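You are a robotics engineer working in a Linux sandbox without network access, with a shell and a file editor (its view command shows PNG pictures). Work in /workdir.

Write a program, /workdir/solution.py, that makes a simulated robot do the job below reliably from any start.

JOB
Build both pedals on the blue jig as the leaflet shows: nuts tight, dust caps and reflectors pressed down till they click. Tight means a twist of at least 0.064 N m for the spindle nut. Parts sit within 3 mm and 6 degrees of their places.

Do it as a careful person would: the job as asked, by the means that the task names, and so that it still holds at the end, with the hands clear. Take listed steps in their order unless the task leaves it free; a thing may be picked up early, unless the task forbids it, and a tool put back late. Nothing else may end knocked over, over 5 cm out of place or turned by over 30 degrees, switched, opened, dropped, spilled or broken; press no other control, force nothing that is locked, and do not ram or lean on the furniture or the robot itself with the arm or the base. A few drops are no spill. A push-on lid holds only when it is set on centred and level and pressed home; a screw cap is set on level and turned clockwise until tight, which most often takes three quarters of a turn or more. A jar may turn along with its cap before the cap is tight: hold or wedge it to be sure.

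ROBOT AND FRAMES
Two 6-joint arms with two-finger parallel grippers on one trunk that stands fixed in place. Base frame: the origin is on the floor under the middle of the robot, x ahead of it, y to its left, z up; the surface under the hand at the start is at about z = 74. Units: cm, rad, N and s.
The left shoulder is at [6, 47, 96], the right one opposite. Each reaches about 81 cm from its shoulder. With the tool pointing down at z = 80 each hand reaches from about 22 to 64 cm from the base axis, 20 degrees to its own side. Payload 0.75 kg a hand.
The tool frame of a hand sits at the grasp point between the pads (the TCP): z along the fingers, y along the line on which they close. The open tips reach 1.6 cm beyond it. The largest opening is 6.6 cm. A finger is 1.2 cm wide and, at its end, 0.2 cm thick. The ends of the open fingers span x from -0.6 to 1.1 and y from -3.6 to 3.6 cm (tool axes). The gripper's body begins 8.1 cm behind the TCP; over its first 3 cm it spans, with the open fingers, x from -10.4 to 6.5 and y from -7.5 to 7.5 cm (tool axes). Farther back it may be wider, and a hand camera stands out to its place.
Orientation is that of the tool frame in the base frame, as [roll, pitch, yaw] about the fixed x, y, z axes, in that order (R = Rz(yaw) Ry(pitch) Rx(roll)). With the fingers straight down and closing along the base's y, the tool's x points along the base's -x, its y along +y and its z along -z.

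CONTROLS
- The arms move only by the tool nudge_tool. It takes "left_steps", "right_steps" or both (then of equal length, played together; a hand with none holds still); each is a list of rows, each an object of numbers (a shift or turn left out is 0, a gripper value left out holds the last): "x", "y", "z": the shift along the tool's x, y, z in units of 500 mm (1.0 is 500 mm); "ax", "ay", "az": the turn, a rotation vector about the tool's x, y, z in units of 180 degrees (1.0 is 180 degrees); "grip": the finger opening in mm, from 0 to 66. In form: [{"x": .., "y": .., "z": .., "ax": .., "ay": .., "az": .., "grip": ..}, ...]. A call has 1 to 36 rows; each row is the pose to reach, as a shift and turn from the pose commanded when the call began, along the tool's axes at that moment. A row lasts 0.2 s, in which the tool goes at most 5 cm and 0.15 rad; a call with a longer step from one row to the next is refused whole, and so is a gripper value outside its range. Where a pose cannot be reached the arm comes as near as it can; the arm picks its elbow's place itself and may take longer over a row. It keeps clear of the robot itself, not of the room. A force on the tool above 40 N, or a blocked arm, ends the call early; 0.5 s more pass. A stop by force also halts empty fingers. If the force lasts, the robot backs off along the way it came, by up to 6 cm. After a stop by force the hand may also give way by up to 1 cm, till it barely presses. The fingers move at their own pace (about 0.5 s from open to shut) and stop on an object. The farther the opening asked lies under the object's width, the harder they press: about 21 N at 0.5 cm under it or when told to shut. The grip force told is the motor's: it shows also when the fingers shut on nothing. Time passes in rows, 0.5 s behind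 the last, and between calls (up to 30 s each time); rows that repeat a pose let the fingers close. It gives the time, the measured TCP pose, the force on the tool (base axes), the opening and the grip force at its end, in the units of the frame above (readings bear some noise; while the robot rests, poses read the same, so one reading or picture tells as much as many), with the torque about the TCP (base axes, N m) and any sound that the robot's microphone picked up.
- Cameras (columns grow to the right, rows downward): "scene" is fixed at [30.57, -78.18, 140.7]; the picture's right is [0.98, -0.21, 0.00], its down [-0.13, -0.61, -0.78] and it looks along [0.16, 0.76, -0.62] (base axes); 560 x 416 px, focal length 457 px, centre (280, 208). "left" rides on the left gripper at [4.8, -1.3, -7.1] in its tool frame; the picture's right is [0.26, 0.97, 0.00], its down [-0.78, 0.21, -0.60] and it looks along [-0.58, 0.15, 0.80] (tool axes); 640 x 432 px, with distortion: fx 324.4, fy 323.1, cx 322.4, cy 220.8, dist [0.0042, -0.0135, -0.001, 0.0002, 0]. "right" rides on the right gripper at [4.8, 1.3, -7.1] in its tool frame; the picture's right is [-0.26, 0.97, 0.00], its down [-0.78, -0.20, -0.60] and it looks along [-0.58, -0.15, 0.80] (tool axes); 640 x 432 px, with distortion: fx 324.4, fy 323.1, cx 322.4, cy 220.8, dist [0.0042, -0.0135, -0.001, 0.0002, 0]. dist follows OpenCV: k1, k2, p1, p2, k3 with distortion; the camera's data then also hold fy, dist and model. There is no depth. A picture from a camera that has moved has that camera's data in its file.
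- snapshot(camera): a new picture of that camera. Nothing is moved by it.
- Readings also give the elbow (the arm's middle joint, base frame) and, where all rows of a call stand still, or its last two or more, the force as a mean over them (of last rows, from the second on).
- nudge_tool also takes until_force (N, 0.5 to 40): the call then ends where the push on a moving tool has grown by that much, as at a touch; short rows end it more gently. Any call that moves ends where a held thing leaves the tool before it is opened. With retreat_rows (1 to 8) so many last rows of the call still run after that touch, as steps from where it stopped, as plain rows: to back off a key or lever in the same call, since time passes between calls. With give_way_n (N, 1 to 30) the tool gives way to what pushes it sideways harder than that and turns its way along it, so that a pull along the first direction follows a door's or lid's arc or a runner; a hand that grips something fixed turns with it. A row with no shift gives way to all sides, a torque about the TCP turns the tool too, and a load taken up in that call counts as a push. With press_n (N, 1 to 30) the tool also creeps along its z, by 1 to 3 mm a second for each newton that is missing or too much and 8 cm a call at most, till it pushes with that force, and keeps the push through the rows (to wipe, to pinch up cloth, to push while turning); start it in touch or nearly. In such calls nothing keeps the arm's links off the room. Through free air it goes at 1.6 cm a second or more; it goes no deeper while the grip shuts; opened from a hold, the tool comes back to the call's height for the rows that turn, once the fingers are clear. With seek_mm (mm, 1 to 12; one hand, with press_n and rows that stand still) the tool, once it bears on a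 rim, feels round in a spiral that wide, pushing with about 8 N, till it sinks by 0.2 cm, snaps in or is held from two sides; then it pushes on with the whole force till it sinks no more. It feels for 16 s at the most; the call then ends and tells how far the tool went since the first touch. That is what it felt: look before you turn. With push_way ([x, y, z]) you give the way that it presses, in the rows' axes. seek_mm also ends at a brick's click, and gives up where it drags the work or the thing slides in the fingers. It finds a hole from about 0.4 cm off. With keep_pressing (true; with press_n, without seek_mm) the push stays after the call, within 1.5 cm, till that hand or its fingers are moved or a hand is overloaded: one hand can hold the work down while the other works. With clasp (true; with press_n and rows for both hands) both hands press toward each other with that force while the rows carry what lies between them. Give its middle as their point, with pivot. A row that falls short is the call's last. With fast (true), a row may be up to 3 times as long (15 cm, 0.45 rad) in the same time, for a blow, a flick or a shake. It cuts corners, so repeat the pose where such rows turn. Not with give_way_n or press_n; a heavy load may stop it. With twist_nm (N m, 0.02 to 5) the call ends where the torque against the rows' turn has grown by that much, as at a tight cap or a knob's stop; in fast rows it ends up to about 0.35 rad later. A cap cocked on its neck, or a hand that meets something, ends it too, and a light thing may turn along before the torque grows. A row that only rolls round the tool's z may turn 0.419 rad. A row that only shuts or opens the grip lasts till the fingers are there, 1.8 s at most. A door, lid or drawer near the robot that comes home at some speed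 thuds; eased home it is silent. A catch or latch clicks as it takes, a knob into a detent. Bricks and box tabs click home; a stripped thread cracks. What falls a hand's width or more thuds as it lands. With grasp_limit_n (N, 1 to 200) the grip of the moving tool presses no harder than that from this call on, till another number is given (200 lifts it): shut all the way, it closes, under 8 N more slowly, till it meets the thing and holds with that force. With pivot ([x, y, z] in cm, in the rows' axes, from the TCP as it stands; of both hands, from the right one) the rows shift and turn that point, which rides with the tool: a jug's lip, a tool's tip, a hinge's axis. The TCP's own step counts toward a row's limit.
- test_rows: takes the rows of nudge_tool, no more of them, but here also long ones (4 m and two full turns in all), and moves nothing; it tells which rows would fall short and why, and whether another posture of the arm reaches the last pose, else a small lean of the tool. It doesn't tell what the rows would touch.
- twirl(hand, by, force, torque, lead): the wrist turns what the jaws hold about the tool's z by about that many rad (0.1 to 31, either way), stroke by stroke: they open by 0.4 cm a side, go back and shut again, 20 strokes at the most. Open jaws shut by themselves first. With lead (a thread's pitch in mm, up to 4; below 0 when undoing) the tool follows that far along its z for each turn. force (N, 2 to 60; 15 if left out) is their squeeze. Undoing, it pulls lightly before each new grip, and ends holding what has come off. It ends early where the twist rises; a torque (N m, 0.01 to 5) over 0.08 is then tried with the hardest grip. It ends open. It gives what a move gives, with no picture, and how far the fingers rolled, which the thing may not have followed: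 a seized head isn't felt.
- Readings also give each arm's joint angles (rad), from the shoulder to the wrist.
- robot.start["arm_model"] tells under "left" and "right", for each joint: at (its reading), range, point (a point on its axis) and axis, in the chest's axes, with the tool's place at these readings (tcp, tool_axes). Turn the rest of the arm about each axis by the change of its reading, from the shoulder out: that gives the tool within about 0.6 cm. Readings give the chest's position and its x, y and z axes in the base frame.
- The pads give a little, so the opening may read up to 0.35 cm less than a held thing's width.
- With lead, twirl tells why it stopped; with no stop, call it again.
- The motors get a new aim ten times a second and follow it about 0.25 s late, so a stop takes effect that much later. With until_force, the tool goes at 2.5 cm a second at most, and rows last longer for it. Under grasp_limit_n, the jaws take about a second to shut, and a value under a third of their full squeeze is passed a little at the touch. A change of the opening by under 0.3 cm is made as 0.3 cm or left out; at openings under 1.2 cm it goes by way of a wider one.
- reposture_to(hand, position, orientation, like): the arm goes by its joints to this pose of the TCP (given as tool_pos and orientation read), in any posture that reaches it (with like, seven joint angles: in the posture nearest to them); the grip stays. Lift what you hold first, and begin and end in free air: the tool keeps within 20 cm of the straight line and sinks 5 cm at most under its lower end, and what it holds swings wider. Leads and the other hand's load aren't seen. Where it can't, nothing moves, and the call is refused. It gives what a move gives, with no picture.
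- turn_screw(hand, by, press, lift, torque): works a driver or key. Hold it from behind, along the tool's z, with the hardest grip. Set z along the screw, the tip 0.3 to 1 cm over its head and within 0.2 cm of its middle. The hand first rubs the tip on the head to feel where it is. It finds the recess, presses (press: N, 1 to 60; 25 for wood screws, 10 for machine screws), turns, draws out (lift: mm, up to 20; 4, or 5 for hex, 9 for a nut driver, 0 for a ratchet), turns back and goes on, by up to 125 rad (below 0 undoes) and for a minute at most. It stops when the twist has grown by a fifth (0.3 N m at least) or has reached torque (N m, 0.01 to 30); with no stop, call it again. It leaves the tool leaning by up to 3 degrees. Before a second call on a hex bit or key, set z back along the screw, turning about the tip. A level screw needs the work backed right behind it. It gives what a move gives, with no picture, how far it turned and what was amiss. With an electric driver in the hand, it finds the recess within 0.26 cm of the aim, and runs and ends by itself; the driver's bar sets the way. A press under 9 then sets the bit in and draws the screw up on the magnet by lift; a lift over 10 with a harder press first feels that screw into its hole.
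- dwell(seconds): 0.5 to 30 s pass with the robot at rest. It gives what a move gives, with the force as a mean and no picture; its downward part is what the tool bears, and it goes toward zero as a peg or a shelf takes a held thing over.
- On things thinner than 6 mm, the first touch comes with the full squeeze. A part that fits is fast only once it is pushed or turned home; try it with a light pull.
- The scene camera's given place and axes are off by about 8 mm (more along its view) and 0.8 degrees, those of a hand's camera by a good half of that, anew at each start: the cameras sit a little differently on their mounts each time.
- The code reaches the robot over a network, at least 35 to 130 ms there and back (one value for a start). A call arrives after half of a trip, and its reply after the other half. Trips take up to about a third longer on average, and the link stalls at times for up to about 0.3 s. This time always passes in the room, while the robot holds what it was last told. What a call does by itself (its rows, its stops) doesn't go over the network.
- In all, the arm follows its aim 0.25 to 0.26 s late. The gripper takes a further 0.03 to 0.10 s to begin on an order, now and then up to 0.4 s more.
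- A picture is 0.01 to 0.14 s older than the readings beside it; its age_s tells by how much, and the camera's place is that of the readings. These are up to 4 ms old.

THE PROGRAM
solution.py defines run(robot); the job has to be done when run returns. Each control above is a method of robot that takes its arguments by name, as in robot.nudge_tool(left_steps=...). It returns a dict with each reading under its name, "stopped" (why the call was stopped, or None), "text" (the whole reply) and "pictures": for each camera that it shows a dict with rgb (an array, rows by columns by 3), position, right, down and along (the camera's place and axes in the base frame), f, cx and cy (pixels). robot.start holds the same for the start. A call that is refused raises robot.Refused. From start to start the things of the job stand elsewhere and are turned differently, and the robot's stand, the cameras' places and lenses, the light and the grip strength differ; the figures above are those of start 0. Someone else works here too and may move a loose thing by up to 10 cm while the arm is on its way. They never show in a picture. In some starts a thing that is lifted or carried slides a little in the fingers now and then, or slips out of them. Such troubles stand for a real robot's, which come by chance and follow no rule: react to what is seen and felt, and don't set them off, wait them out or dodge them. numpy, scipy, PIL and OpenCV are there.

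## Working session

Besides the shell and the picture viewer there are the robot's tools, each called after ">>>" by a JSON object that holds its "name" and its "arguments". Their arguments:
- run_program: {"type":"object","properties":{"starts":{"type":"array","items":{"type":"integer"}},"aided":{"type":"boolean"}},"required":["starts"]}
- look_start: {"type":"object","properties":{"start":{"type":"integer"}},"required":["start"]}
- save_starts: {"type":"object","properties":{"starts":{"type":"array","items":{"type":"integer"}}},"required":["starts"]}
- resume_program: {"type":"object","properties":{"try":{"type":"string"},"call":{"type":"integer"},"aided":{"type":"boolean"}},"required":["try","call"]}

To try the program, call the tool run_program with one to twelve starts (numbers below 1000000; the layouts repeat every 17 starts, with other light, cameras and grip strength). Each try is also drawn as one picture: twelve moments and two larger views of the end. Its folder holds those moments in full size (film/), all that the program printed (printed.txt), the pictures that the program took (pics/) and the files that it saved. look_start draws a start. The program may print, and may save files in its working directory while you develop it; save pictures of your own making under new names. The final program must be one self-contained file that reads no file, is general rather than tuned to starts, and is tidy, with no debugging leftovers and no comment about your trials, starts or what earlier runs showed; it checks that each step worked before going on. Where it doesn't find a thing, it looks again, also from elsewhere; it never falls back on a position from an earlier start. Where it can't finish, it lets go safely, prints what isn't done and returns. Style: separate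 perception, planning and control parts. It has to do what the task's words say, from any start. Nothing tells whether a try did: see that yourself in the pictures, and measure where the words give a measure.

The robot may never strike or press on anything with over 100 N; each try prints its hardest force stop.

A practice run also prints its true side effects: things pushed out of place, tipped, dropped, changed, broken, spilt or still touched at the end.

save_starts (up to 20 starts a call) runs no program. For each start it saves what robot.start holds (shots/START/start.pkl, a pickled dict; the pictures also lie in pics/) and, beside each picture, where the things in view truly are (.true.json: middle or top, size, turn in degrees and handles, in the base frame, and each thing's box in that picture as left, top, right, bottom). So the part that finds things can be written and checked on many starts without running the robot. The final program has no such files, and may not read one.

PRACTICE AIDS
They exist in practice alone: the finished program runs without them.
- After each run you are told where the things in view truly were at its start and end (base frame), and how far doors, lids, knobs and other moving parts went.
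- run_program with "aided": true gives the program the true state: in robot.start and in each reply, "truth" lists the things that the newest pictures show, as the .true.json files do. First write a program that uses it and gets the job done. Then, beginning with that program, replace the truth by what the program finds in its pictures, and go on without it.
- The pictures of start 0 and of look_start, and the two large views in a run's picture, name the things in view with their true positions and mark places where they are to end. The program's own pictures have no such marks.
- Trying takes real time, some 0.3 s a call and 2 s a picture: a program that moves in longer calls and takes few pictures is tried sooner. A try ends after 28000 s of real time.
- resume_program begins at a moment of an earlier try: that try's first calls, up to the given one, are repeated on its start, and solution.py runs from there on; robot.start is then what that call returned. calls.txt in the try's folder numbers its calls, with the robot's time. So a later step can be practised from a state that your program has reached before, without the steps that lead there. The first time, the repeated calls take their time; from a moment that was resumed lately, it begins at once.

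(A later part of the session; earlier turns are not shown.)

```bash
cd /workdir; cat src/p5_hand.py src/p6_scene.py
```

```text
# ======================================================================================
# Perception: where the hands truly are
# ======================================================================================

class Kinematics:
    """An arm's joints and its tool pose, from the shoulder. side is 1 on the left and -1 on the right."""

    UPPER, FORE, HAND = np.array([5.955, 0, 30]), 30.0, 19.973
    LOW = np.array([-2.9, -1.75, 0.42, -2.95, 0.1, -2.98])
    HIGH = np.array([2.9, 1.212, 3.0, 2.95, 2.12, 2.98])
    SPARE = np.array([0.1, 0.009, 0.08, 0.08, 0.05, 0.05])

    def __init__(self, side):
        self.sign = -side

    def forward(self, q):
        """The tool's pose, and a point on each joint's axis with that axis."""
        waist = rz(self.sign * q[0])
        elbow = waist @ ry(q[1]) @ self.UPPER
        forearm = waist @ ry(q[1] + q[2])
        wrist = elbow + self.FORE * forearm[:, 2]
        rolled = forearm @ rz(self.sign * q[3])
        axes = rolled @ ry(q[4]) @ rz(self.sign * q[5])
        points = np.array([0 * EZ, 0 * EZ, elbow, wrist, wrist, wrist])
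        lines = np.array([self.sign * EZ, waist[:, 1], waist[:, 1], self.sign * forearm[:, 2], rolled[:, 1],
                          self.sign * axes[:, 2]])
        return pose(wrist + self.HAND * axes[:, 2], axes), points, lines

    def jacobian(self, q, offset=(0, 0, 0)):
        """Shift and turn per joint of a point that rides on the tool."""
        tool, points, lines = self.forward(q)
        return np.vstack([np.cross(lines, apply(tool, offset) - points).T, lines.T])

    def solve(self, tool):
        """The joint angles, elbow up, that bring the tool to a pose, or to each of many, or stretch the arm toward it."""
        x, y, z = np.moveaxis(tool[..., :3, 3] - self.HAND * tool[..., :3, 2], -1, 0)
        upper, crank = math.hypot(*self.UPPER), math.atan2(self.UPPER[0], self.UPPER[2])
        bend = np.arccos(np.clip((x * x + y * y + z * z - upper ** 2 - self.FORE ** 2) / (2 * upper * self.FORE), -1, 1))
        waist = np.arctan2(y, x)
        lean = np.arctan2(np.hypot(x, y), z) - np.arctan2(self.FORE * np.sin(bend), upper + self.FORE * np.cos(bend))
        (cw, cp), (sw, sp) = np.cos([waist, lean + bend]), np.sin([waist, lean + bend])
        forearm = np.array([[cw * cp, sw * cp, -sp], [-sw, cw, 0 * cw], [cw * sp, sw * sp, cp]])
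        m = np.einsum('ij...,...jk->ik...', forearm, tool[..., :3, :3])
        return np.stack([self.sign * waist, lean - crank, bend + crank, self.sign * np.arctan2(m[1, 2], m[0, 2]),
                         np.arccos(np.clip(m[2, 2], -1, 1)), self.sign * np.arctan2(m[2, 1], -m[2, 0])], -1)

    def allows(self, q):
        return np.all((q > self.LOW) & (q < self.HIGH), axis=-1)

    def confine(self, q):
        return np.clip(q, self.LOW - self.SPARE, self.HIGH + self.SPARE)


class Links:
    """The joints' readings with their unknown offsets, as a frame of the belief."""

    def __init__(self, base, kinematics):
        self.parent, self.kinematics = base, kinematics
        self.reading, self.offsets = np.zeros(6), np.zeros(6)
        self.rows = base.belief.add(self, np.array([0.8, 0.8, 0.8, 2.0, 1.5, 4.0]) * DEG)

    def correct(self, delta):
        self.offsets = self.offsets + delta

    def placed(self, delta):
        above, jacobian = self.parent.placed(delta)
        tool, points, lines = self.kinematics.forward(self.reading + self.offsets + delta[self.rows])
        lines = lines @ above[:3, :3].T
        jacobian[:, self.rows] = np.vstack([np.cross(apply(above, points), lines).T, lines.T])
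        return above @ tool, jacobian

    @property
    def pose(self):
        return self.parent.pose @ self.kinematics.forward(self.reading + self.offsets)[0]


def camera_pose(picture):
    axes = np.column_stack([picture['right'], picture['down'], picture['along']])
    return pose(picture['position'], Rotation.from_matrix(axes).as_matrix())


class Hand:
    """The true tool, fingers and camera of one arm, as the readings and the pictures tell them."""

    SLACK = spread(0.05, 0.12)

    def __init__(self, belief, name, start):
        self.name, self.side = name, 1 if name == 'left' else -1
        self.kinematics = Kinematics(self.side)
        self.shoulder = np.array(start['arm_model'][name]['point'][1]) + start['chest position']
        self.links = Links(Frame(belief, None, pose(self.shoulder), spread(0.4, 0.4)), self.kinematics)
        self.flange = Frame(belief, self.links, pose(), spread(0.1, 0.2))
        self.tool = Frame(belief, self.flange, pose(), self.SLACK)
        self.mount = inverse(self._reading(start)) @ camera_pose(start['pictures'][name])
        self.camera = Frame(belief, self.tool, self.mount, spread(0.4, 0.4))
        self.fingers = [Thing(belief, 'finger', finger_shape(s), self.tool, pose(), spread(0, 0)) for s in (-1, 1)]
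        self.read_pose = self.latest = self._reading(start)
        self.gap, self.squeeze, self.force, self.torque = 0.0, 0.0, np.zeros(3), np.zeros(3)
        self.read(start)

    def _reading(self, reply):
        return pose(reply[self.name + '_tool_pos'], Rotation.from_euler('xyz', reply[self.name + '_orientation']).as_matrix())

    def read(self, reply):
        self.gap, self.squeeze = reply[self.name + '_finger_gap'], reply[self.name + '_gripper_force']
        self.force, self.torque = (np.array(reply[self.name + key], float) for key in ('_ft_force', '_torque'))
        for finger, s in zip(self.fingers, (-1, 1)):
            finger.reset(self.tool, pose(EY * s * self.gap / 2), spread([0, 0.02, 0], 0))
        self.latest = self._reading(reply)
        self.moved_to(self.latest)

    def moved_to(self, reading):
        """Takes a new reading; what the last pictures told about the slack fades with the way gone."""
        way = np.linalg.norm(reading[:3, 3] - self.read_pose[:3, 3]) / 25 + 0.002
        way += np.linalg.norm(turn_vector(reading[:3, :3] @ self.read_pose[:3, :3].T))
        keep, tool = math.exp(-way), self.tool
        tool.local = pose(keep * tool.local[:3, 3], turn(keep * turn_vector(tool.local[:3, :3])))
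        tool.belief.cov[tool.rows] *= keep
        tool.belief.cov[:, tool.rows] *= keep
        tool.loosen(self.SLACK * math.sqrt(1 - keep ** 2))
        self.read_pose = reading
        self.links.reading = self.kinematics.solve(shifted(reading, -self.shoulder))

    @property
    def joints(self):
        return self.links.reading

    def joints_for(self, tool):
        """The readings at which the true tool has a pose."""
        local = inverse(self.links.parent.pose) @ tool @ inverse(self.flange.local @ self.tool.local)
        return self.kinematics.solve(local) - self.links.offsets

    def tool_at(self, joints):
        local = self.kinematics.forward(joints + self.links.offsets)[0]
        return self.links.parent.pose @ local @ self.flange.local @ self.tool.local

    def reaches(self, tool):
        return self.kinematics.allows(self.joints_for(tool))


# ======================================================================================
# Perception: finding the things
# ======================================================================================

PALETTE = ('table', 'wood', 'jig', 'green', 'orange', 'black', 'white')
TELLTALE = {'body': 'green', 'cap': 'black', 'seal': 'black', 'reflector': 'orange'}
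TABLE_AREA = np.array([[18.0, -61.0], [92.0, 61.0]])
SPINS = tuple(spread(0.003, [0.03, 0.03, degrees]) for degrees in (1.5, 6, 14))


class Mishap(Exception):
    """A step went wrong; the text says how."""


def grown(mask, pixels):
    return cv2.dilate(mask.astype(np.uint8), np.ones((2 * pixels + 1,) * 2, np.uint8)) > 0


def on_table(points):
    return np.all((points[..., :2] > TABLE_AREA[0]) & (points[..., :2] < TABLE_AREA[1]), axis=-1)


class HandView(View):
    """A picture by a hand's camera, with the colour class of each pixel and what the fingers leave free."""

    def __init__(self, picture, hand, things):
        super().__init__(picture, hand.camera, things + hand.fingers)
        self.hand, self.reading = hand, camera_pose(picture) @ inverse(hand.mount)
        self.recall()
        self.fit(hand.fingers)

    def recall(self, things=None):
        """Puts the hand back, in the belief, to where it took this picture, and takes up things found since."""
        self.hand.moved_to(self.reading)
        if things is not None:
            self.things = things + self.hand.fingers
        return self

    def free(self):
        covered = sum(self.silhouette(finger.shape.solids, finger.pose) for finger in self.hand.fingers)
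        return ~grown(covered, 8)

    def classes(self):
        """Each pixel's place in the palette; the table tells the light's colour."""
        smooth = cv2.GaussianBlur(self.features, (0, 0), 0.8)
        table = self.free & (np.abs(smooth - NOMINAL[COLOUR_ID['table']]) < [0.45, 0.12, 0.17]).all(2)
        if table.mean() > 0.03:
            smooth -= (np.median(smooth[table], axis=0) - NOMINAL[COLOUR_ID['table']]) * [1, 0.6, 0.6]
        errors = [np.square(smooth - NOMINAL[COLOUR_ID[name]]) @ np.float32([0.3, 1, 1]) for name in PALETTE]
        return np.argmin(errors, axis=0)

    def coloured(self, name):
        return self.free & (self.classes == PALETTE.index(name))

    def strange(self, kind):
        """The pixels that no known thing explains and that may show a part of a kind, and all it may show in."""
        known = np.zeros(self.free.shape, np.uint8)
        for thing in self.things:
            self.silhouette(thing.shape.solids[thing.name == 'tray':], thing.pose, known)
        unknown = self.free & ~grown(known, 3)
        if kind in TELLTALE:
            return unknown & self.coloured(TELLTALE[kind]), unknown
        contrast = cv2.GaussianBlur(self.features - colour_features(cv2.medianBlur(self.rgb, 51)), (0, 0), 0.8)
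        return unknown & (np.linalg.norm(contrast, axis=2) > 0.13), unknown


def best_patch(views, colour, level, patch, rim, yaws, allowed=lambda places: True):
    """The pose on the table at which a patch of a colour, with other colours in a rim round it, fits the views best.
    Patch and rim are rectangles given by two corners."""
    cell = 0.5
    grid = np.stack(np.meshgrid(*(np.arange(low, high, cell) for low, high in TABLE_AREA.T), [level], indexing='ij'), -1)[:, :, 0]
    votes, seen = np.zeros(grid.shape[:2]), np.zeros(grid.shape[:2])
    for view in views:
        pixels = view.recall().pixels(grid).astype(np.float32)
        visible, coloured = (cv2.remap(mask.astype(np.uint8), pixels, None, cv2.INTER_NEAREST)
                             for mask in (view.free, view.coloured(colour)))
        votes, seen = votes + 2.0 * coloured - visible, seen + visible
    span = np.arange(-50, 51) * cell
    best = (-np.inf, None)
    for yaw in yaws:
        local = np.stack(np.meshgrid(span, span, indexing='ij'), -1) @ rz(yaw)[:2, :2]
        inner, outer = (np.all((local > corners[0]) & (local < corners[1]), axis=2) for corners in (patch, rim))
        score = cv2.filter2D(votes / (seen + 0.5), -1, 2.0 * inner - outer, borderType=cv2.BORDER_CONSTANT)
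        place = np.unravel_index(np.argmax(np.where(allowed(grid), score, -np.inf)), score.shape)
        best = max(best, (score[place] / outer.sum(), pose(grid[place], rz(yaw))), key=lambda pair: pair[0])
    return best


class Part(Thing):
    """A part of a pedal. Its state is 'lost', 'free', 'held' or 'built'; a held one has a holder and a grasp."""

    def __init__(self, belief, kind):
        super().__init__(belief, kind, SHAPES[kind], None, pose(), spread(0, 0))
        self.state, self.holder, self.grasp = 'lost', None, None

    @property
    def centre(self):
        return apply(self.pose, self.shape.middle)

    def lose(self):
        self.attach(None)
        self.state, self.holder = 'lost', None


class Pedal:
    """One socket of the jig. A spindle rocks in it under a push, so all that is built rides on a frame that may sway."""

    def __init__(self, jig, side):
        self.side, self.body = side, None
        self.seat = Frame(jig.belief, jig, pose((0, side * SOCKET_Y, SOCKET_FLOOR)), spread(0.03, [0.4, 0.4, 0]))
        self.sway = Frame(jig.belief, self.seat, pose(), spread(0, 0))

    def rock(self, degrees, rise=0.0):
        """Expects the spindle upright and seated, give or take an angle and a height."""
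        self.sway.reset(self.seat, pose(), spread([degrees / 60, degrees / 60, degrees / 30 + rise], [degrees, degrees, 0]))

    @property
    def yaw(self):
        """The body's turn against the jig's own axes; in line with the jig it is a quarter turn."""
        return math.atan2(self.body.local[1, 0], self.body.local[0, 0])


class Scene:
    """The hands, the fixed things and the parts, as far as they are known."""

    def __init__(self, robot):
        self.robot, self.belief = robot, Belief()
        self.hands = [Hand(self.belief, name, robot.start) for name in ('left', 'right')]
        self.jig = Thing(self.belief, 'jig', jig_shape(), None, pose(), spread(0, 0))
        self.leaflet = Thing(self.belief, 'leaflet', leaflet_shape(), None, pose(), spread(0, 0))
        self.trays = {side: Thing(self.belief, 'tray', tray_shape(side), None, pose(), spread(0, 0)) for side in (1, -1)}
        self.kits = {side: [Part(self.belief, name.strip(' 12')) for name in (*TRAY_PLACES, 'body', 'cap')] for side in (1, -1)}
        self.parts = self.kits[1] + self.kits[-1]
        self.pedals = {side: Pedal(self.jig, side) for side in (1, -1)}
        self.fixed = []

    @property
    def floor(self):
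        """The height over which only known things stand."""
        return TABLE if self.fixed else TABLE + 16

    @property
    def things(self):
        return self.fixed + [part for part in self.parts if part.state != 'lost']

    def view(self, hand):
        return HandView(self.robot.snapshot(camera=hand.name)['pictures'][hand.name], hand, self.things)

    @contextlib.contextmanager
    def recalling(self):
        """Lets older views be used, and afterwards puts the hands back where they are."""
        yield
        for hand in self.hands:
            hand.moved_to(hand.latest)

    @contextlib.contextmanager
    def imagining(self, moves):
        """Lets parts stand elsewhere for a while; each move is a part, a parent frame and a pose in it."""
        before = [(part, part.parent, part.local) for part, _, _ in moves]
        for part, parent, local in moves:
            part.parent, part.local = parent, local
        yield
        for part, parent, local in before:
            part.parent, part.local = parent, local

    def group(self, base):
        """A fixed thing with the parts that stand in it."""
        def root(frame):
            return root(frame.parent) if frame.parent else frame
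        return [thing for thing in self.things if root(thing) is base]

    def anchor(self, view, skip=()):
        """Fits the jig and the trays with what they hold, which also tells where the hand is."""
        supports = [(view.fit([thing for thing in self.group(base) if thing not in skip]), view.count)
                    for base in (self.jig, *self.trays.values())]
        return sum(support * count for support, count in supports) / (sum(count for _, count in supports) + 1)

    def lay_out(self, views):
        """Finds the jig, the trays with their parts and the leaflet in views from above; tells whether it did."""
        rough = spread([1.0, 1.0, 0.01], [0.01, 0.01, 3])
        score, place = best_patch(views, 'jig', TABLE + JIG_TOP, ((-1.8, -9.2), (1.8, 9.2)), ((-4, -12), (4, 12)),
                                  np.arange(-88, 90, 4) * DEG)
        self.jig.reset(None, shifted(place, -JIG_TOP * EZ), rough)
        for side, tray in self.trays.items():
            found, place = best_patch(views, 'wood', TABLE + TRAY_HEIGHT, ((-11.5, -12.5), (11.5, 12.5)), ((-14, -15), (14, 15)),
                                      np.arange(-45, 46, 3) * DEG, lambda at: side * (at[..., 1] - self.jig.position[1]) > 5)
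            tray.reset(None, place @ pose(-tray.shape.centres[0] * [1, 1, 0]), rough)
            score = min(score, found)
            for part, at in zip(self.kits[side], TRAY_PLACES.values()):
                yaw = {'nut': 30, 'reflector': 90}.get(part.name, 0) * DEG
                part.reset(tray, pose(np.multiply(at, [1, side, 1]), rz(yaw)), spread([0.06, 0.06, 0.02], [0.5, 0.5, 2]))
                part.state = 'free'
        if score < 0.15:
            return False
        self.fixed = [self.jig, *self.trays.values()]
        views = sorted(views, key=lambda view: -np.sum(view.coloured('wood')) - 4 * np.sum(view.coloured('jig')))
        supports = [self.anchor(view.recall(self.things)) for view in views]
        _, place = best_patch(views, 'white', TABLE, ((0, -21), (5, 21)), ((-3, -23), (5, 23)), np.arange(-30, 31, 3) * DEG,
                              lambda at: at[..., 0] > self.jig.position[0] + 5)
        self.leaflet.reset(None, place, rough)
        self.fixed.append(self.leaflet)
        for view in views:
            view.recall(self.things).fit([self.leaflet])
        return np.median(supports) > 0.5

    def level_at(self, points):
        """The height of the table, tray or jig under each point."""
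        levels = np.full(len(points), TABLE)
        for thing, solid in ((self.trays[1], 0), (self.trays[-1], 0), (self.jig, 0), (self.jig, 1)):
            corners, local = thing.shape.solids[solid], apply(inverse(thing.pose), points)
            over = np.all((local > corners.min(0))[:, :2] & (local < corners.max(0))[:, :2], axis=1)
            levels[over] = thing.position[2] + corners[:, 2].max()
        return levels

    def _guesses(self, view, part, blob, unknown):
        """Resting poses of a part whose silhouettes cover a blob, each with its overlap."""
        def middle(mask):
            moments = cv2.moments(mask.astype(np.uint8), True)
            return np.array([moments['m10'], moments['m01']]) / max(moments['m00'], 1)

        shape, pixel, area, guesses = part.shape, middle(blob), blob.sum(), []
        for (name, (axes, height)), rise in itertools.product(RESTS[part.name].items(), (0, 0.5, TRAY_HEIGHT, JIG_TOP)):
            centre = view.on_level(pixel, TABLE + rise + height + (axes @ shape.middle)[2])
            around = centre + 0.3 * shape.radius * np.array([0 * EX, EX, -EX, EY, -EY])
            if not on_table(centre) or np.abs(self.level_at(around) - TABLE - rise).min() > 0.2:
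                continue
            lying = abs(axes[2, 2]) < 0.5
            for yaw in np.arange(0, 360 if lying else {'body': 180, 'nut': 60}.get(part.name, 1), 15) * DEG:
                place = pose(centre - rz(yaw) @ axes @ shape.middle, rz(yaw) @ axes)
                covered = view.silhouette(shape.solids, place) & unknown
                if 0.3 * area < covered.sum() < 3 * area:
                    place = shifted(place, centre - view.on_level(middle(covered), centre[2]))
                    whole = view.silhouette(shape.solids, place)
                    shared = np.sum(whole & blob)
                    overlap = shared / (np.sum(whole & unknown) + area - shared)
                    guesses.append((overlap * min(1, 1.5 * shared / max(whole.sum(), 1)), name, place))
        return sorted(guesses, key=lambda guess: -guess[0])

    def spot(self, part, views, near=None, within=np.inf):
        """Looks for a loose part among what the views leave unexplained; tells whether it was found."""
        last, known, part.state, blobs = part.pose, int(on_table(part.position) and part.position[2] < TABLE + 6), 'lost', []
        for view in views:
            mask, unknown = view.recall(self.things).strange(part.name)
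            count, labels, sizes, centres = cv2.connectedComponentsWithStats(grown(mask, 2).astype(np.uint8))
            for k in range(1, count):
                at = view.on_level(centres[k], TABLE + 1)
                size = sizes[k, 2:4].max() * np.linalg.norm(at - view.camera.position) / view.focal[0] / part.shape.radius
                if 0.9 < size < 6 and (near is None or np.linalg.norm((at - near)[:2]) < within):
                    guesses = self._guesses(view, part, mask & (labels == k), unknown)
                    blobs += [(guesses, view)] if guesses and guesses[0][0] > 0.3 else []
        tries = sorted(blobs, key=lambda blob: -blob[0][0][0])[:6] or [([], views[0])] * known
        for guesses, view in tries:
            places = [last] * known
            for rest in RESTS[part.name]:
                places += [place for _, name, place in guesses if name == rest][:3]
            if self._place(part, view.recall(self.things + [part]), places):
                for other in views:
                    if other is not view:
                        other.recall(self.things).fit([part])
                return True
        part.reset(None, last, spread(0, 0))
        return False

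    def _place(self, part, view, places):
        """Takes the best fitting of some poses for a part, level or leaning; tells whether one fits."""
        def score(place, doubt):
            part.reset(None, place, doubt)
            support, delta, _ = view.match([part])
            sunk = apply(part.placed(delta)[0], part.shape.points)[:, 2].min() < TABLE - 0.35
            return 0 if sunk or view.count < 14 else support + 0.6 * view.likeness(part, delta)

        level, leaning = spread([0.4, 0.4, 0.04], [1, 1, 8]), spread([0.5, 0.5, 0.4], 12)
        options = sorted(((score(place, level), place, level) for place in places), key=lambda option: -option[0])
        options += [(score(place, leaning) - 0.08, place, leaning) for _, place, _ in options[:3]
                    if self.level_at(apply(place, 1.2 * part.shape.points)).max() > TABLE]
        best, place, doubt = max(options, key=lambda option: option[0])
        part.reset(None, place, doubt)
        if best > 0 and view.fit([part], 0.55) >= 0.55:
            part.state = 'free'
        return part.state == 'free'

    @staticmethod
    def confirms(view, part):
        """Whether a view shows a part where it is thought to be, by its edges and its colours.
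        The collar under a seal has the same edges and mirrors dark things, so a seal has to show more clearly."""
        return view.fit([part]) * view.presence(part) > (0.6 if part.name == 'seal' else 0.22)

    def follow_spin(self, view, body):
        """Fits a body that may have turned on its spindle. If it has turned far, the green in the view tells how far."""
        def overlap(by):
            covered = (view.silhouette(body.shape.solids, body.pose @ pose(axes=rz(by))) > 0) & clear
            return 2 * np.sum(covered & view.coloured('green')) - np.sum(covered)

        if view.track(body, SPINS, body.pose, 0.55) < 0.55:
            before, clear = body.local, view.free.copy()
            for other in self.things:
                if other.name == 'body' and other is not body:
                    clear &= view.silhouette(other.shape.solids, other.pose) == 0
            body.local = before @ pose(axes=rz(max(np.arange(-90, 90, 5) * DEG, key=overlap)))
            if view.track(body, SPINS[1:], body.pose, 0.55) < 0.55:
                body.local = before

    def check_loose(self, view, skip):
        """Gives up the places of loose parts that should show in a view and don't: they have been moved."""
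        for part in self.parts:
            if part.state == 'free' and part.parent is None and part is not skip and part.name in TELLTALE:
                if view.fit([part]) < 0.3 and view.count > 45:
                    part.lose()
```

```bash
cd /workdir; cat src/p7_plan.py
```

```text
# ======================================================================================
# Planning: how parts are held and where they go
# ======================================================================================

def tool_axes(azimuth, lean):
    """Fingers that lean from straight down toward an azimuth. The camera rides below them and sees
    the work from the side; with a lean under zero it rides above them and sees the work from the top."""
    return rz(azimuth + math.pi * (lean < 0)) @ ry(math.pi - lean)


PAD = np.array([(x, 0, FINGER_TIP - back) for back in np.arange(0, 3, 0.04)
                for x in np.arange(-0.17 - 0.35 * back, 0.83 + 0.11 * back, 0.04)])


def pad_point(axes, depth):
    """The middle of the pads at a depth over their lowest corner, in the tool's frame."""
    heights = PAD @ axes[2]
    return PAD[np.abs(heights - heights.min() - depth) < 0.04].mean(0)


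def pad_pose(point, axes, depth):
    return pose(point - axes @ pad_point(axes, depth), axes)


# The tool's pose on a part, the point held, by how much the closing fingers turn the part, and the ways
# in which the hand may come: from 0, along the fingers, to 1, straight down.
Grasp = collections.namedtuple('Grasp', 'tool point width opening skew cost ways')


def grasps(point, width, opening, depth, leans, azimuths=(0,), skews=(0,), cost=0.0):
    """Grasps of a point from many ways, in degrees; with no depth, by the very ends of the fingers."""
    result = []
    for lean, sign, azimuth, skew in itertools.product(leans, (1, -1), azimuths, skews):
        axes = tool_axes((azimuth + skew) * DEG, sign * lean * DEG)
        pad = pad_point(axes * np.sign(90 - lean), depth) if depth else np.array([0.3, 0, 1.2])
        result.append(Grasp(pose(point - axes @ pad, axes), np.array(point, float), width, opening, skew * DEG,
                            cost + (skew / 14) ** 2, (0, 0.5, 1) if depth else (0,)))
    return result


LEANS = (26, 33, 40, 47, 54)
GRASPS = {
    'spindle': grasps((0, 0, 4.2), 1.12, 3.0, 1.15, (35, 42, 49, 55), range(0, 180, 10)),
    'seal': grasps((0, 0, 0.15), 2.1, 3.4, 0.55, LEANS),
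    'inner bearing': grasps((0, 0, 0.25), 2.14, 3.4, 0.65, LEANS),
    'outer bearing': grasps((0, 0, 0.25), 1.62, 3.0, 0.5, LEANS),
    'washer': grasps((0, 0, 0.1), 1.6, 3.0, 0.45, LEANS),
    'nut': grasps((0, 0, 0.3), 1.3, 2.8, 0.5, LEANS, (30,), (0, 10, -10, 20, -20)),
    'cap': (grasps((0, 0, 1.1), 2.58, 4.0, 0.7, (*LEANS, 61, 68, 126, 133, 140))
            + grasps((0, 0, 1.5), 2.58, 3.8, 0.5, range(38, 54, 2), (0, 5), cost=2)),
    'reflector': (grasps((0, 0, 5.7), 0.44, 2.4, 0.6, (24, 30, 36, 42, 48, 54), (90,))
                  + grasps((0, 0, 5.6), 1.3, 2.8, 0.5, (38, 45, 52), cost=3)),
    'body': (grasps((0, 0, 8.0), 2.04, 4.5, 1.1, (12, *LEANS, 61), skews=(0, 10, -10, 20, -20))
             + grasps((2.6, 0, 7.9), 1.98, 4.5, 0.9, (*LEANS, 61), (0, 180), (0, 10, -10, 20, -20), cost=2)
             + grasps((0, 0, 8.65), 2.06, 3.4, 0.22, (40, 47, 54, 61, 68), range(40, 150, 10), cost=4)
             + grasps((0, 0, 5.7), 1.82, 3.2, None, (58, 64, 70), (90,), cost=7))}
GRIP_LIMITS = {'seal': 8, 'cap': 22}

# The heights of a part's foot where it meets what takes it, where it is surely in, where it is let go
# and where it then rests; how far off centre it may be; the lean that shows the work best, and the
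# cost of leaning the other way.
Fit = collections.namedtuple('Fit', 'entry deep release seat snug lean other_way')
FITS = {
    'spindle': Fit(1.9, 0.45, 0.05, 0.0, 0.3, 35, 4),
    'seal': Fit(SPINDLE_LENGTH, 4.0, 2.9, 2.35, 0.4, 33, 4),
    'inner bearing': Fit(SPINDLE_LENGTH, 4.2, 3.15, 2.65, 0.4, 33, 4),
    'body': Fit(SPINDLE_LENGTH, 2.98, 2.7, 2.65, 0.4, 36, 1),
    'outer bearing': Fit(SPINDLE_LENGTH, 12.3, 11.85, 10.97, 0.15, -33, 12),
    'washer': Fit(SPINDLE_LENGTH, 12.3, 11.95, 11.45, 0.15, -33, 12),
    'nut': Fit(SPINDLE_LENGTH, 12.75, 11.9, 12.45, 0.1, -33, 12),
    'cap': Fit(SPINDLE_LENGTH, 11.8, 10.9, 11.45, 0.1, -33, 3),
    'reflector': Fit(FRAME_TOP, 4.3, 3.4, 2.6, 0.4, 42, 5)}


class Place:
    """Where a part of a kind belongs on a pedal; reflectors have one at each end of the body."""

    def __init__(self, pedal, kind, part, end=0):
        self.pedal, self.kind, self.part, self.end, self.fit = pedal, kind, part, end, FITS[kind]
        self.yaws = np.arange(0, {'body': 180, 'nut': 60}.get(kind, 1), 10) * DEG
        self.done = False

    def __str__(self):
        return f"the {'left' if self.pedal.side > 0 else 'right'} pedal's {self.kind}"

    @property
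    def base(self):
        return self.pedal.body if self.end else self.pedal.sway

    def local(self, height, yaw=0.0):
        return pose((self.end * CHANNEL_X, 0, height), rz(yaw))

    def pose(self, height, yaw=0.0):
        return self.base.pose @ self.local(height, yaw)

    def yaw_of(self, part_pose):
        return math.atan2(*(inverse(self.base.pose) @ part_pose)[1::-1, 0])

    def take(self, yaw):
        """From now on the part is expected at rest in this place."""
        doubt = spread(0.01, [0.1, 0.1, 0]) if self.kind == 'spindle' else spread([0.03, 0.03, 0.06], [0.4, 0.4, 3])
        self.part.reset(self.base, self.local(self.fit.seat, yaw), doubt)
        self.part.state = 'built'


# ======================================================================================
# Planning: reach, room and ways
# ======================================================================================

def gripper_points(side):
    """Points on the gripper's bar, housing and cameras, in the tool's frame."""
    def prism(half, corners):
        return np.array([(x, y, z) for y in (-half, half) for x, z in corners], float), 'black'

    return Shape([box((-3.2, 2.9), 7.6, (-11.1, -8.1), 'black'), box(3, 4, (-23, -11.1), 'black'),
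                  prism(2.3, ((-10.5, -9.4), (-6.4, -11.3), (-11.7, -12), (-7.6, -13.9))),
                  prism(2, ((-7, -11.5), (-7.6, -13.9), (-2.5, -11.5), (-2.5, -15))),
                  box((3.9, 6.5), (-1.3 * side - 1.2, -1.3 * side + 1.2), (-9.3, -6.7), 'black')]).surface(1.1)


GRIPPER = {side: gripper_points(side) for side in (1, -1)}
FINGER = finger_shape(1).surface(0.7)
STAND_FRONT, STAND_TOP = 18.0, 85.0
STAND_OFF = 7.0
LIFT = 2.6
RUN_UP = 14 * DEG


@functools.cache
def load_points(kind):
    return SHAPES[kind].surface(0.9)


def raised(tools, height):
    """One pose or many, moved up."""
    result = np.array(tools)
    result[..., 2, 3] += height
    return result


def backed(tools, way):
    """One pose of the tool or many, drawn back along the fingers."""
    return tools @ pose(-way * EZ)


def approach(tool, way, share):
    """The pose that lies a share of the stand-off before a grasp, on one of its ways."""
    return shifted(tool, share * (STAND_OFF - 2 * way) * unit(way * EZ - (1 - way) * tool[:3, 2]))


def push_pose(body_pose, angle, way, end, axes):
    """The tool's pose at which shut fingertips touch one end of a body that has turned by an angle, to turn it on one way."""
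    frame = body_pose @ pose(axes=rz(angle))
    ahead = frame[:3, 1] * end * way
    tips = np.vstack([(PAD + np.outer(0.18 + 0.43 * (FINGER_TIP - PAD[:, 2]), EY)) * [1, side, 1] for side in (1, -1)]) @ axes.T
    tips = tips[tips[:, 2] < tips[:, 2].min() + 0.65]
    middle = np.array([*tips[:, :2].mean(0), tips[:, 2].min()])
    contact = apply(frame, (4.0 * end, -0.99 * end * way, FRAME_TOP - 0.65))
    return pose(contact - middle - ahead * ((tips - middle) @ ahead).max(), axes)


def blend(start, end, share):
    """The pose that lies a share of the way from start to end."""
    rotation = turn(share * turn_vector(end[:3, :3] @ start[:3, :3].T)) @ start[:3, :3]
    return pose(start[:3, 3] + share * (end[:3, 3] - start[:3, 3]), rotation)


def steps_between(start, end, shift, angle):
    """How many steps of a shift and an angle at most lie between two poses, as a fraction."""
    far = np.linalg.norm(end[:3, 3] - start[:3, 3]) / shift
    return max(far, np.linalg.norm(turn_vector(end[:3, :3] @ start[:3, :3].T)) / angle)


def straight(hand, start, end, step):
    """Joint readings along the straight way of the true tool from one pose to another."""
    count = max(1, math.ceil(steps_between(start, end, step, step * 0.045)))
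    return [hand.kinematics.confine(hand.joints_for(blend(start, end, (k + 1) / count))) for k in range(count)]


def paced(hand, corners, step):
    """Joint readings through others, with even steps of the tool that start and end gently."""
    fine = np.vstack([np.linspace(a, b, math.ceil(np.abs(b - a).max() / 0.06) + 2)[:-1]
                      for a, b in zip(corners, corners[1:])] + [corners[-1]])
    tools = [hand.tool_at(q) for q in fine]
    way = np.cumsum([0] + [steps_between(a, b, step, 0.135) + 1e-9 for a, b in zip(tools, tools[1:])])
    count = math.ceil(way[-1]) + 1
    steps = np.minimum(1, np.minimum(np.arange(count) + 1, count - np.arange(count)) / 2)
    marks = np.cumsum(steps) * way[-1] / steps.sum()
    return list(np.column_stack([np.interp(marks, way, column) for column in fine.T]))


# The first leg of a part's way: who takes it how, where it goes, and whether that is its place.
Leg = collections.namedtuple('Leg', 'cost hand grasp target final')


class Planner:
    """Weighs poses by how easily an arm reaches them and how much room they leave."""

    REGRASP = 9.0

    def __init__(self, scene):
        self.scene = scene

    @staticmethod
    def strain(hand, runs):
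        """The cost of holding each run of tool poses (poses by runs): a stretched arm or straight wrist is unsteady."""
        q = hand.joints_for(np.asarray(runs))
        cost = (0.89 / np.maximum(q[..., 2], 0.1)) ** 5 + (0.25 / np.maximum(q[..., 4], 0.01)) ** 2
        cost += np.sum((np.maximum(np.abs(q[..., 3:]) - [1.4, 1.75, 2.5], 0) / [0.7, 0.2, 0.35]) ** 2, axis=-1)
        cost += (np.maximum(q[..., 1] - 1.16, 0) / 0.03) ** 2
        smooth = np.abs(np.diff(q, axis=0)).max(axis=(0, -1), initial=0) < 1.4
        return np.where(hand.kinematics.allows(q).all(0) & smooth, (cost.max(0) + cost[0]) / 2, np.inf)

    @staticmethod
    def _points(hand, tool, gap, load):
        """Points on the gripper with the forearm, and on the fingers with their load."""
        elbow, wrist = hand.kinematics.forward(hand.joints_for(tool))[1][2:4] + hand.shoulder
        forearm = np.linspace(wrist, elbow, 12)[:, None] + 4.5 * np.vstack([np.eye(3), -np.eye(3)])
        tips = [(FINGER + gap / 2 * EY) * [1, side, 1] for side in (1, -1)]
        tips += [apply(load.local, load_points(load.name))] if load else []
        return np.vstack([apply(tool, GRIPPER[hand.side]), *forearm]), apply(tool, np.vstack(tips))

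    def room(self, hand, tool, gap, load=None, skip=()):
        """How far the gripper, and how far the fingers with their load, stay from everything else."""
        bulk, tips = self._points(hand, tool, gap, load)
        points = np.vstack([bulk, tips])
        free = np.concatenate([bulk[:, 2], tips[:, 2] + 0.5]) - self.scene.floor
        free = np.minimum(free, np.maximum(points[:, 0] - STAND_FRONT, points[:, 2] - STAND_TOP))
        for thing in self.scene.things:
            if thing not in skip and thing.parent is not hand.tool:
                local = apply(inverse(thing.pose), points)
                near = np.linalg.norm(local - thing.shape.middle, axis=1) < thing.shape.radius + 3
                if near.any():
                    free[near] = np.minimum(free[near], thing.shape.distance(local[near]))
        return free[:len(bulk)].min(), free[len(bulk):].min()

    def crowding(self, hand, tools, gap, skip=()):
        """The cost of the least room at some poses."""
        cost = 0.0
        for tool in tools:
            bulk, tips = self.room(hand, tool, gap, skip=skip)
            if bulk < 0.3 or tips < -0.1:
                return np.inf
            cost = max(cost, (max(1.6 - bulk, 0) / 0.5) ** 2 + (max(0.5 - tips, 0) / 0.3) ** 2)
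        return cost

    def choose(self, runs, costs, gap, hands=None, skip=()):
        """The cost, hand and index of the best of many runs of tool poses (poses by runs)."""
        hands, runs, best = hands or self.scene.hands, np.asarray(runs), (np.inf, None, None)
        totals = np.array([self.strain(hand, runs) + costs for hand in hands])
        for h, k in zip(*np.unravel_index(np.argsort(totals, axis=None)[:300], totals.shape)):
            if totals[h, k] >= best[0] - 0.2:
                break
            total = totals[h, k] + self.crowding(hands[h], runs[:, k], gap, skip)
            best = (total, hands[h], k) if total < best[0] else best
        if best[1] is None:
            raise Mishap('neither hand gets there')
        return best

    def _aloft(self, hand, tool, height, gap, load):
        """A pose raised until nothing hangs under a height, and drawn in and righted as far as the arm needs."""
        tool = raised(tool, max(0, height - np.vstack(self._points(hand, tool, gap, load))[:, 2].min()))
        wrist = tool[:3, 3] - Kinematics.HAND * tool[:3, 2] - hand.shoulder
        excess = np.hypot(*wrist[:2]) - math.sqrt(max(58.8 ** 2 - wrist[2] ** 2, 400))
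        return hand.tool_at(hand.kinematics.confine(hand.joints_for(shifted(tool, -max(excess, 0) * unit(wrist * [1, 1, 0])))))

    def route(self, hand, target, gap, load=None):
        """Joint readings on the lowest way to a pose that keeps well clear of everything."""
        start, best = hand.tool.pose, (-np.inf, None)
        ends = [(end[:3, 3], min(self.room(hand, end, gap, load)) - 0.3) for end in (start, target)]
        for height in (0, 80, 85, 91, 94, 98, 102):
            first, last = (self._aloft(hand, end, height, gap, load) if height else end for end in (start, target))
            rise = [hand.joints, *straight(hand, start, first, 2)]
            drop = [hand.joints_for(last), *straight(hand, last, target, 2)]
            legs = ((rise, 3.0), ([rise[-1], drop[0]], 4.2), (drop, 3.0))
            path = [q for corners, step in legs if np.abs(corners[-1] - corners[0]).max() > 0.004
                    for q in paced(hand, corners, step)] or drop[-1:]
            margin = np.inf
            for tool in map(hand.tool_at, path):
                need = min(2.2, *(room + 0.25 * np.linalg.norm(tool[:3, 3] - at) for at, room in ends))
                margin = min(margin, min(self.room(hand, tool, gap, load)) - need)
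                if margin < best[0]:
                    break
            best = max(best, (margin, path), key=lambda pair: pair[0])
            if margin >= 0:
                break
        if best[0] < -1.7:
            raise Mishap('no free way leads there')
        return best[1]

    def vantage(self, point, distance, sight=-EZ, hands=None):
        """A hand and a pose from which its camera sees a point, about along a line of sight."""
        options = []
        for hand in hands or self.scene.hands:
            axes = [tool_axes(azimuth * DEG, lean * DEG) for azimuth in range(-120, 121, 12) for lean in range(-59, 45, 8)]
            cameras = np.array([pose(axes=one) for one in axes]) @ hand.mount
            tools = np.array([pose(point - distance * camera[:3, 2] - camera[:3, 3], one) for camera, one in zip(cameras, axes)])
            costs = 30 * (1 - cameras[:, :3, 2] @ unit(sight)) + 0.3 * np.abs(hand.joints_for(tools) - hand.joints).max(1)
            with contextlib.suppress(Mishap):
                cost, _, k = self.choose([tools], costs, 6.6, [hand])
                options.append((cost, hand, tools[k]))
        if not options:
            raise Mishap('neither hand gets a view there')
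        return min(options, key=lambda option: option[0])[1:]

    def fingertips(self, point, depth, gap, azimuths, costs=lambda azimuth: 0, skip=()):
        """A hand and the tool's axes for working at a point with the pads, while the tool turns by some azimuths."""
        attitudes = [(azimuth * DEG, lean * DEG) for azimuth in range(-110, 111, 5) for lean in (-44, -36, -28, 22, 30, 37, 44, 51)]
        runs = [[pad_pose(point, tool_axes(azimuth + by, lean), depth) for azimuth, lean in attitudes] for by in azimuths]
        totals = [((lean - 30 * DEG * np.sign(lean)) / 0.3) ** 2 + (lean < 0) + costs(azimuth) for azimuth, lean in attitudes]
        _, hand, k = self.choose([*runs, backed(np.array(runs[0]), 4)], totals, gap, skip=skip)
        return hand, tool_axes(*attitudes[k])

    def sweep(self, body, by):
        """A hand, an end of the body and the tool's axes for pushing the body round by an angle."""
        options = [(end, tool_axes(azimuth * DEG, lean * DEG)) for end in (1, -1) for azimuth in range(-105, 106, 15)
                   for lean in (-38, -25, 15, 30, 43)]
        angles = np.linspace(-RUN_UP * np.sign(by), by, 4)
        runs = np.array([[push_pose(body.pose, angle, np.sign(by), *option) for option in options] for angle in angles])
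        riding = [thing for thing in self.scene.things if body in (thing, thing.parent)]
        _, hand, k = self.choose([raised(runs[0], 3), *runs], 0, 0, skip=riding)
        return hand, *options[k]

    def _rests(self, part):
        """Poses in which a part may be set down on clear spots of the table."""
        grid = np.array([(x, y, TABLE + 0.3) for x in np.arange(29.0, 52) for y in np.arange(-54.0, 55)])
        reach = max(part.shape.radius, 2.0) + 2.5
        for thing in self.scene.things:
            if thing is not part:
                grid = grid[thing.shape.distance(apply(inverse(thing.pose), grid), reach) >= reach]
        spots = {tuple(grid[np.argmin(np.linalg.norm(grid[:, :2] - wish, axis=1)), :2])
                 for wish in ((34, 0), (41, 0), (38, 9), (38, -9), (48, 48), (48, -48)) if len(grid)}
        return [pose(np.array([*spot, TABLE + height]) - rz(yaw) @ axes @ part.shape.middle * [1, 1, 0], rz(yaw) @ axes)
                for spot in sorted(spots) for axes, height in RESTS[part.name].values()
                if part.name != 'body' or axes[2, 2] > 0.5
                for yaw in np.arange(0, 360 if abs(axes[2, 2]) < 0.5 else PERIODS.get(part.name, 1), 20) * DEG]

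    def parking(self, part):
        """The pose on the table in which a held part is set down most easily; if need be, just as it hangs."""
        rests = self._rests(part)
        low = part.pose[2, 3] - apply(part.pose, part.shape.points)[:, 2].min()
        hanging = [pose((*rest[:2, 3], TABLE + low), part.pose[:3, :3]) for rest in rests[::3]]
        tools = np.reshape(rests + hanging, (-1, 4, 4)) @ inverse(part.local)
        costs = (np.arccos(np.clip(-tools[:, 2, 2], -1, 1)) / 0.7) ** 4 + 30 * (np.arange(len(tools)) >= len(rests))
        return (rests + hanging)[self.choose([raised(tools, 0.5), raised(tools, LIFT)], costs, part.grasp.opening, [part.holder])[2]]

    def grasp_pose(self, part_pose, grasp, share=0.0):
        """The tool's pose for a grasp, raised where the fingertips would dig into what lies under the part;
        or the pose a share of the stand-off before that."""
        tool = part_pose @ grasp.tool
        level = self.scene.level_at(apply(part_pose, [grasp.point]))[0]
        return approach(raised(tool, max(0, level + 0.06 - apply(tool, PAD)[:, 2].min())), grasp.ways[0], share)

    def plan(self, place, detour=None):
        """The first leg of the best way to bring a part to its place. With a detour the part is set down
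        in between; if that is left open, only where it pays. A leg of infinite cost means there is no way."""
        leg = self._search(place, self._rests(place.part) if detour else [], detour)
        if detour is None and leg.cost > self.REGRASP + 5:
            leg = self._search(place, self._rests(place.part), detour)
        return leg

    def _search(self, place, rests, detour):
        """Finds the cheapest chain of grasps over a part's poses; room is only checked along chains that look best."""
        part, fit, hands = place.part, place.fit, self.scene.hands
        holds = GRASPS[part.name] + ([part.grasp._replace(tool=inverse(part.local))] if part.state == 'held' else [])
        spins = np.array([pose(axes=rz(yaw * DEG)) for yaw in range(0, 360, PERIODS.get(part.name, 10))])
        poses, stops = np.array([part.pose, *rests, *(place.pose(fit.release + 0.4, yaw) for yaw in place.yaws)]), len(rests) + 1
        tools = poses[:, None, None] @ (spins @ np.array([hold.tool for hold in holds])[:, None])
        rises = np.where(np.arange(len(poses)) < stops, LIFT, fit.entry + 0.8 - fit.release)

        tilt, slope = np.arccos(np.clip(-tools[..., 2, 2], -1, 1)) / DEG, np.abs(tools[..., 2, 1])
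        attitude = (np.maximum(tilt - 45, 0) / 15) ** 2 + (slope / 0.2) ** 2
        attitude[stops:] = ((tilt[stops:] - abs(fit.lean)) / 14) ** 2 + fit.other_way * (tools[stops:, ..., 2, 0] * fit.lean > 0)
        attitude[stops:] += (part.name == 'body') * np.abs(place.yaws - math.pi / 2)[:, None, None]
        attitude[1:stops] += self.REGRASP
        usable = (tilt < 74) & (slope < 0.45)
        cost = np.full((len(hands), *usable.shape), np.inf)
        some = tools[usable]
        for h, hand in enumerate(hands):
            runs = [backed(some, STAND_OFF), some, raised(some, rises[np.nonzero(usable)[0]])]
            cost[h][usable] = self.strain(hand, runs[1:]) + attitude[usable] + np.minimum(0.1 * self.strain(hand, runs[:2]), 4)
        checked, ways = np.zeros(cost.shape, bool), collections.defaultdict(int)
        if part.state == 'held':
            cost[:, 0], checked[:, 0] = np.inf, True
            cost[hands.index(part.holder), 0, -1, 0] = 0

        for _ in range(600):
            chain, total = self._cheapest(cost, stops, np.array([hold.cost for hold in holds]), detour)
            fresh = [index for index in chain if not checked[index]]
            if not fresh:
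                break
            for h, p, g, s in fresh:
                tool = self.grasp_pose(poses[p] @ spins[s], holds[g]) if p < stops else tools[p, g, s]
                extra, ways[h, p, g, s] = self._access(hands[h], tool, rises[p], holds[g], p == 0, part)
                cost[h, p, g, s] += extra
                checked[h, p, g, s] = True
        if fresh or not chain:
            return Leg(np.inf, None, None, None, False)
        (h, _, g, s), (_, p, _, t) = chain[:2]
        grasp = holds[g]._replace(tool=spins[s] @ holds[g].tool, point=apply(spins[s], holds[g].point), ways=(ways[chain[0]],))
        return Leg(total, hands[h], grasp, tools[p, g, t] @ inverse(grasp.tool), p >= stops)

    def _access(self, hand, tool, rise, grasp, taking, part):
        """The cost of the room at a grasp, over it and on the best way to it or from it; and that way."""
        gap, best = grasp.opening - 0.4 * (not taking), (np.inf, 0)
        least = self.crowding(hand, [tool, raised(tool, rise / 2), raised(tool, rise)], gap, [part])
        for way in grasp.ways if taking else (0,):
            run = [approach(tool, way, share) for share in (0.5, 1)]
            if least + 2 * way < best[0] and hand.reaches(run[1]):
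                best = min(best, (max(least, self.crowding(hand, run, gap, [part])) + 2 * way, way))
        return best

    @staticmethod
    def _cheapest(cost, stops, grasp_costs, detour):
        """The indices (hand, pose, grasp, spin) of takes and puts from the first pose to a pose beyond stops, and their cost."""
        def onward(end=None):
            return (least + value[:, None])[:, 1:end].min(1, initial=np.inf) + grasp_costs

        least, value = cost.min(3), np.where(np.arange(cost.shape[1]) < stops, np.inf, 0)
        for _ in range(2 * (stops > 1)):
            value[:stops] = (least[:, :stops] + onward()[:, None]).min(axis=(0, 2))
        end = stops if detour else None
        total, chain, p = (least[:, 0] + onward(end)).min(), [], 0
        while p < stops and np.isfinite(total) and len(chain) < 8:
            h, g = np.unravel_index(np.argmin(least[:, p] + onward(end)), least[:, p].shape)
            following = 1 + np.argmin((least[h, :, g] + value)[1:end])
            chain += [(h, at, g, np.argmin(cost[h, at, g])) for at in (p, following)]
            p, end = following, None
        return chain, total
```

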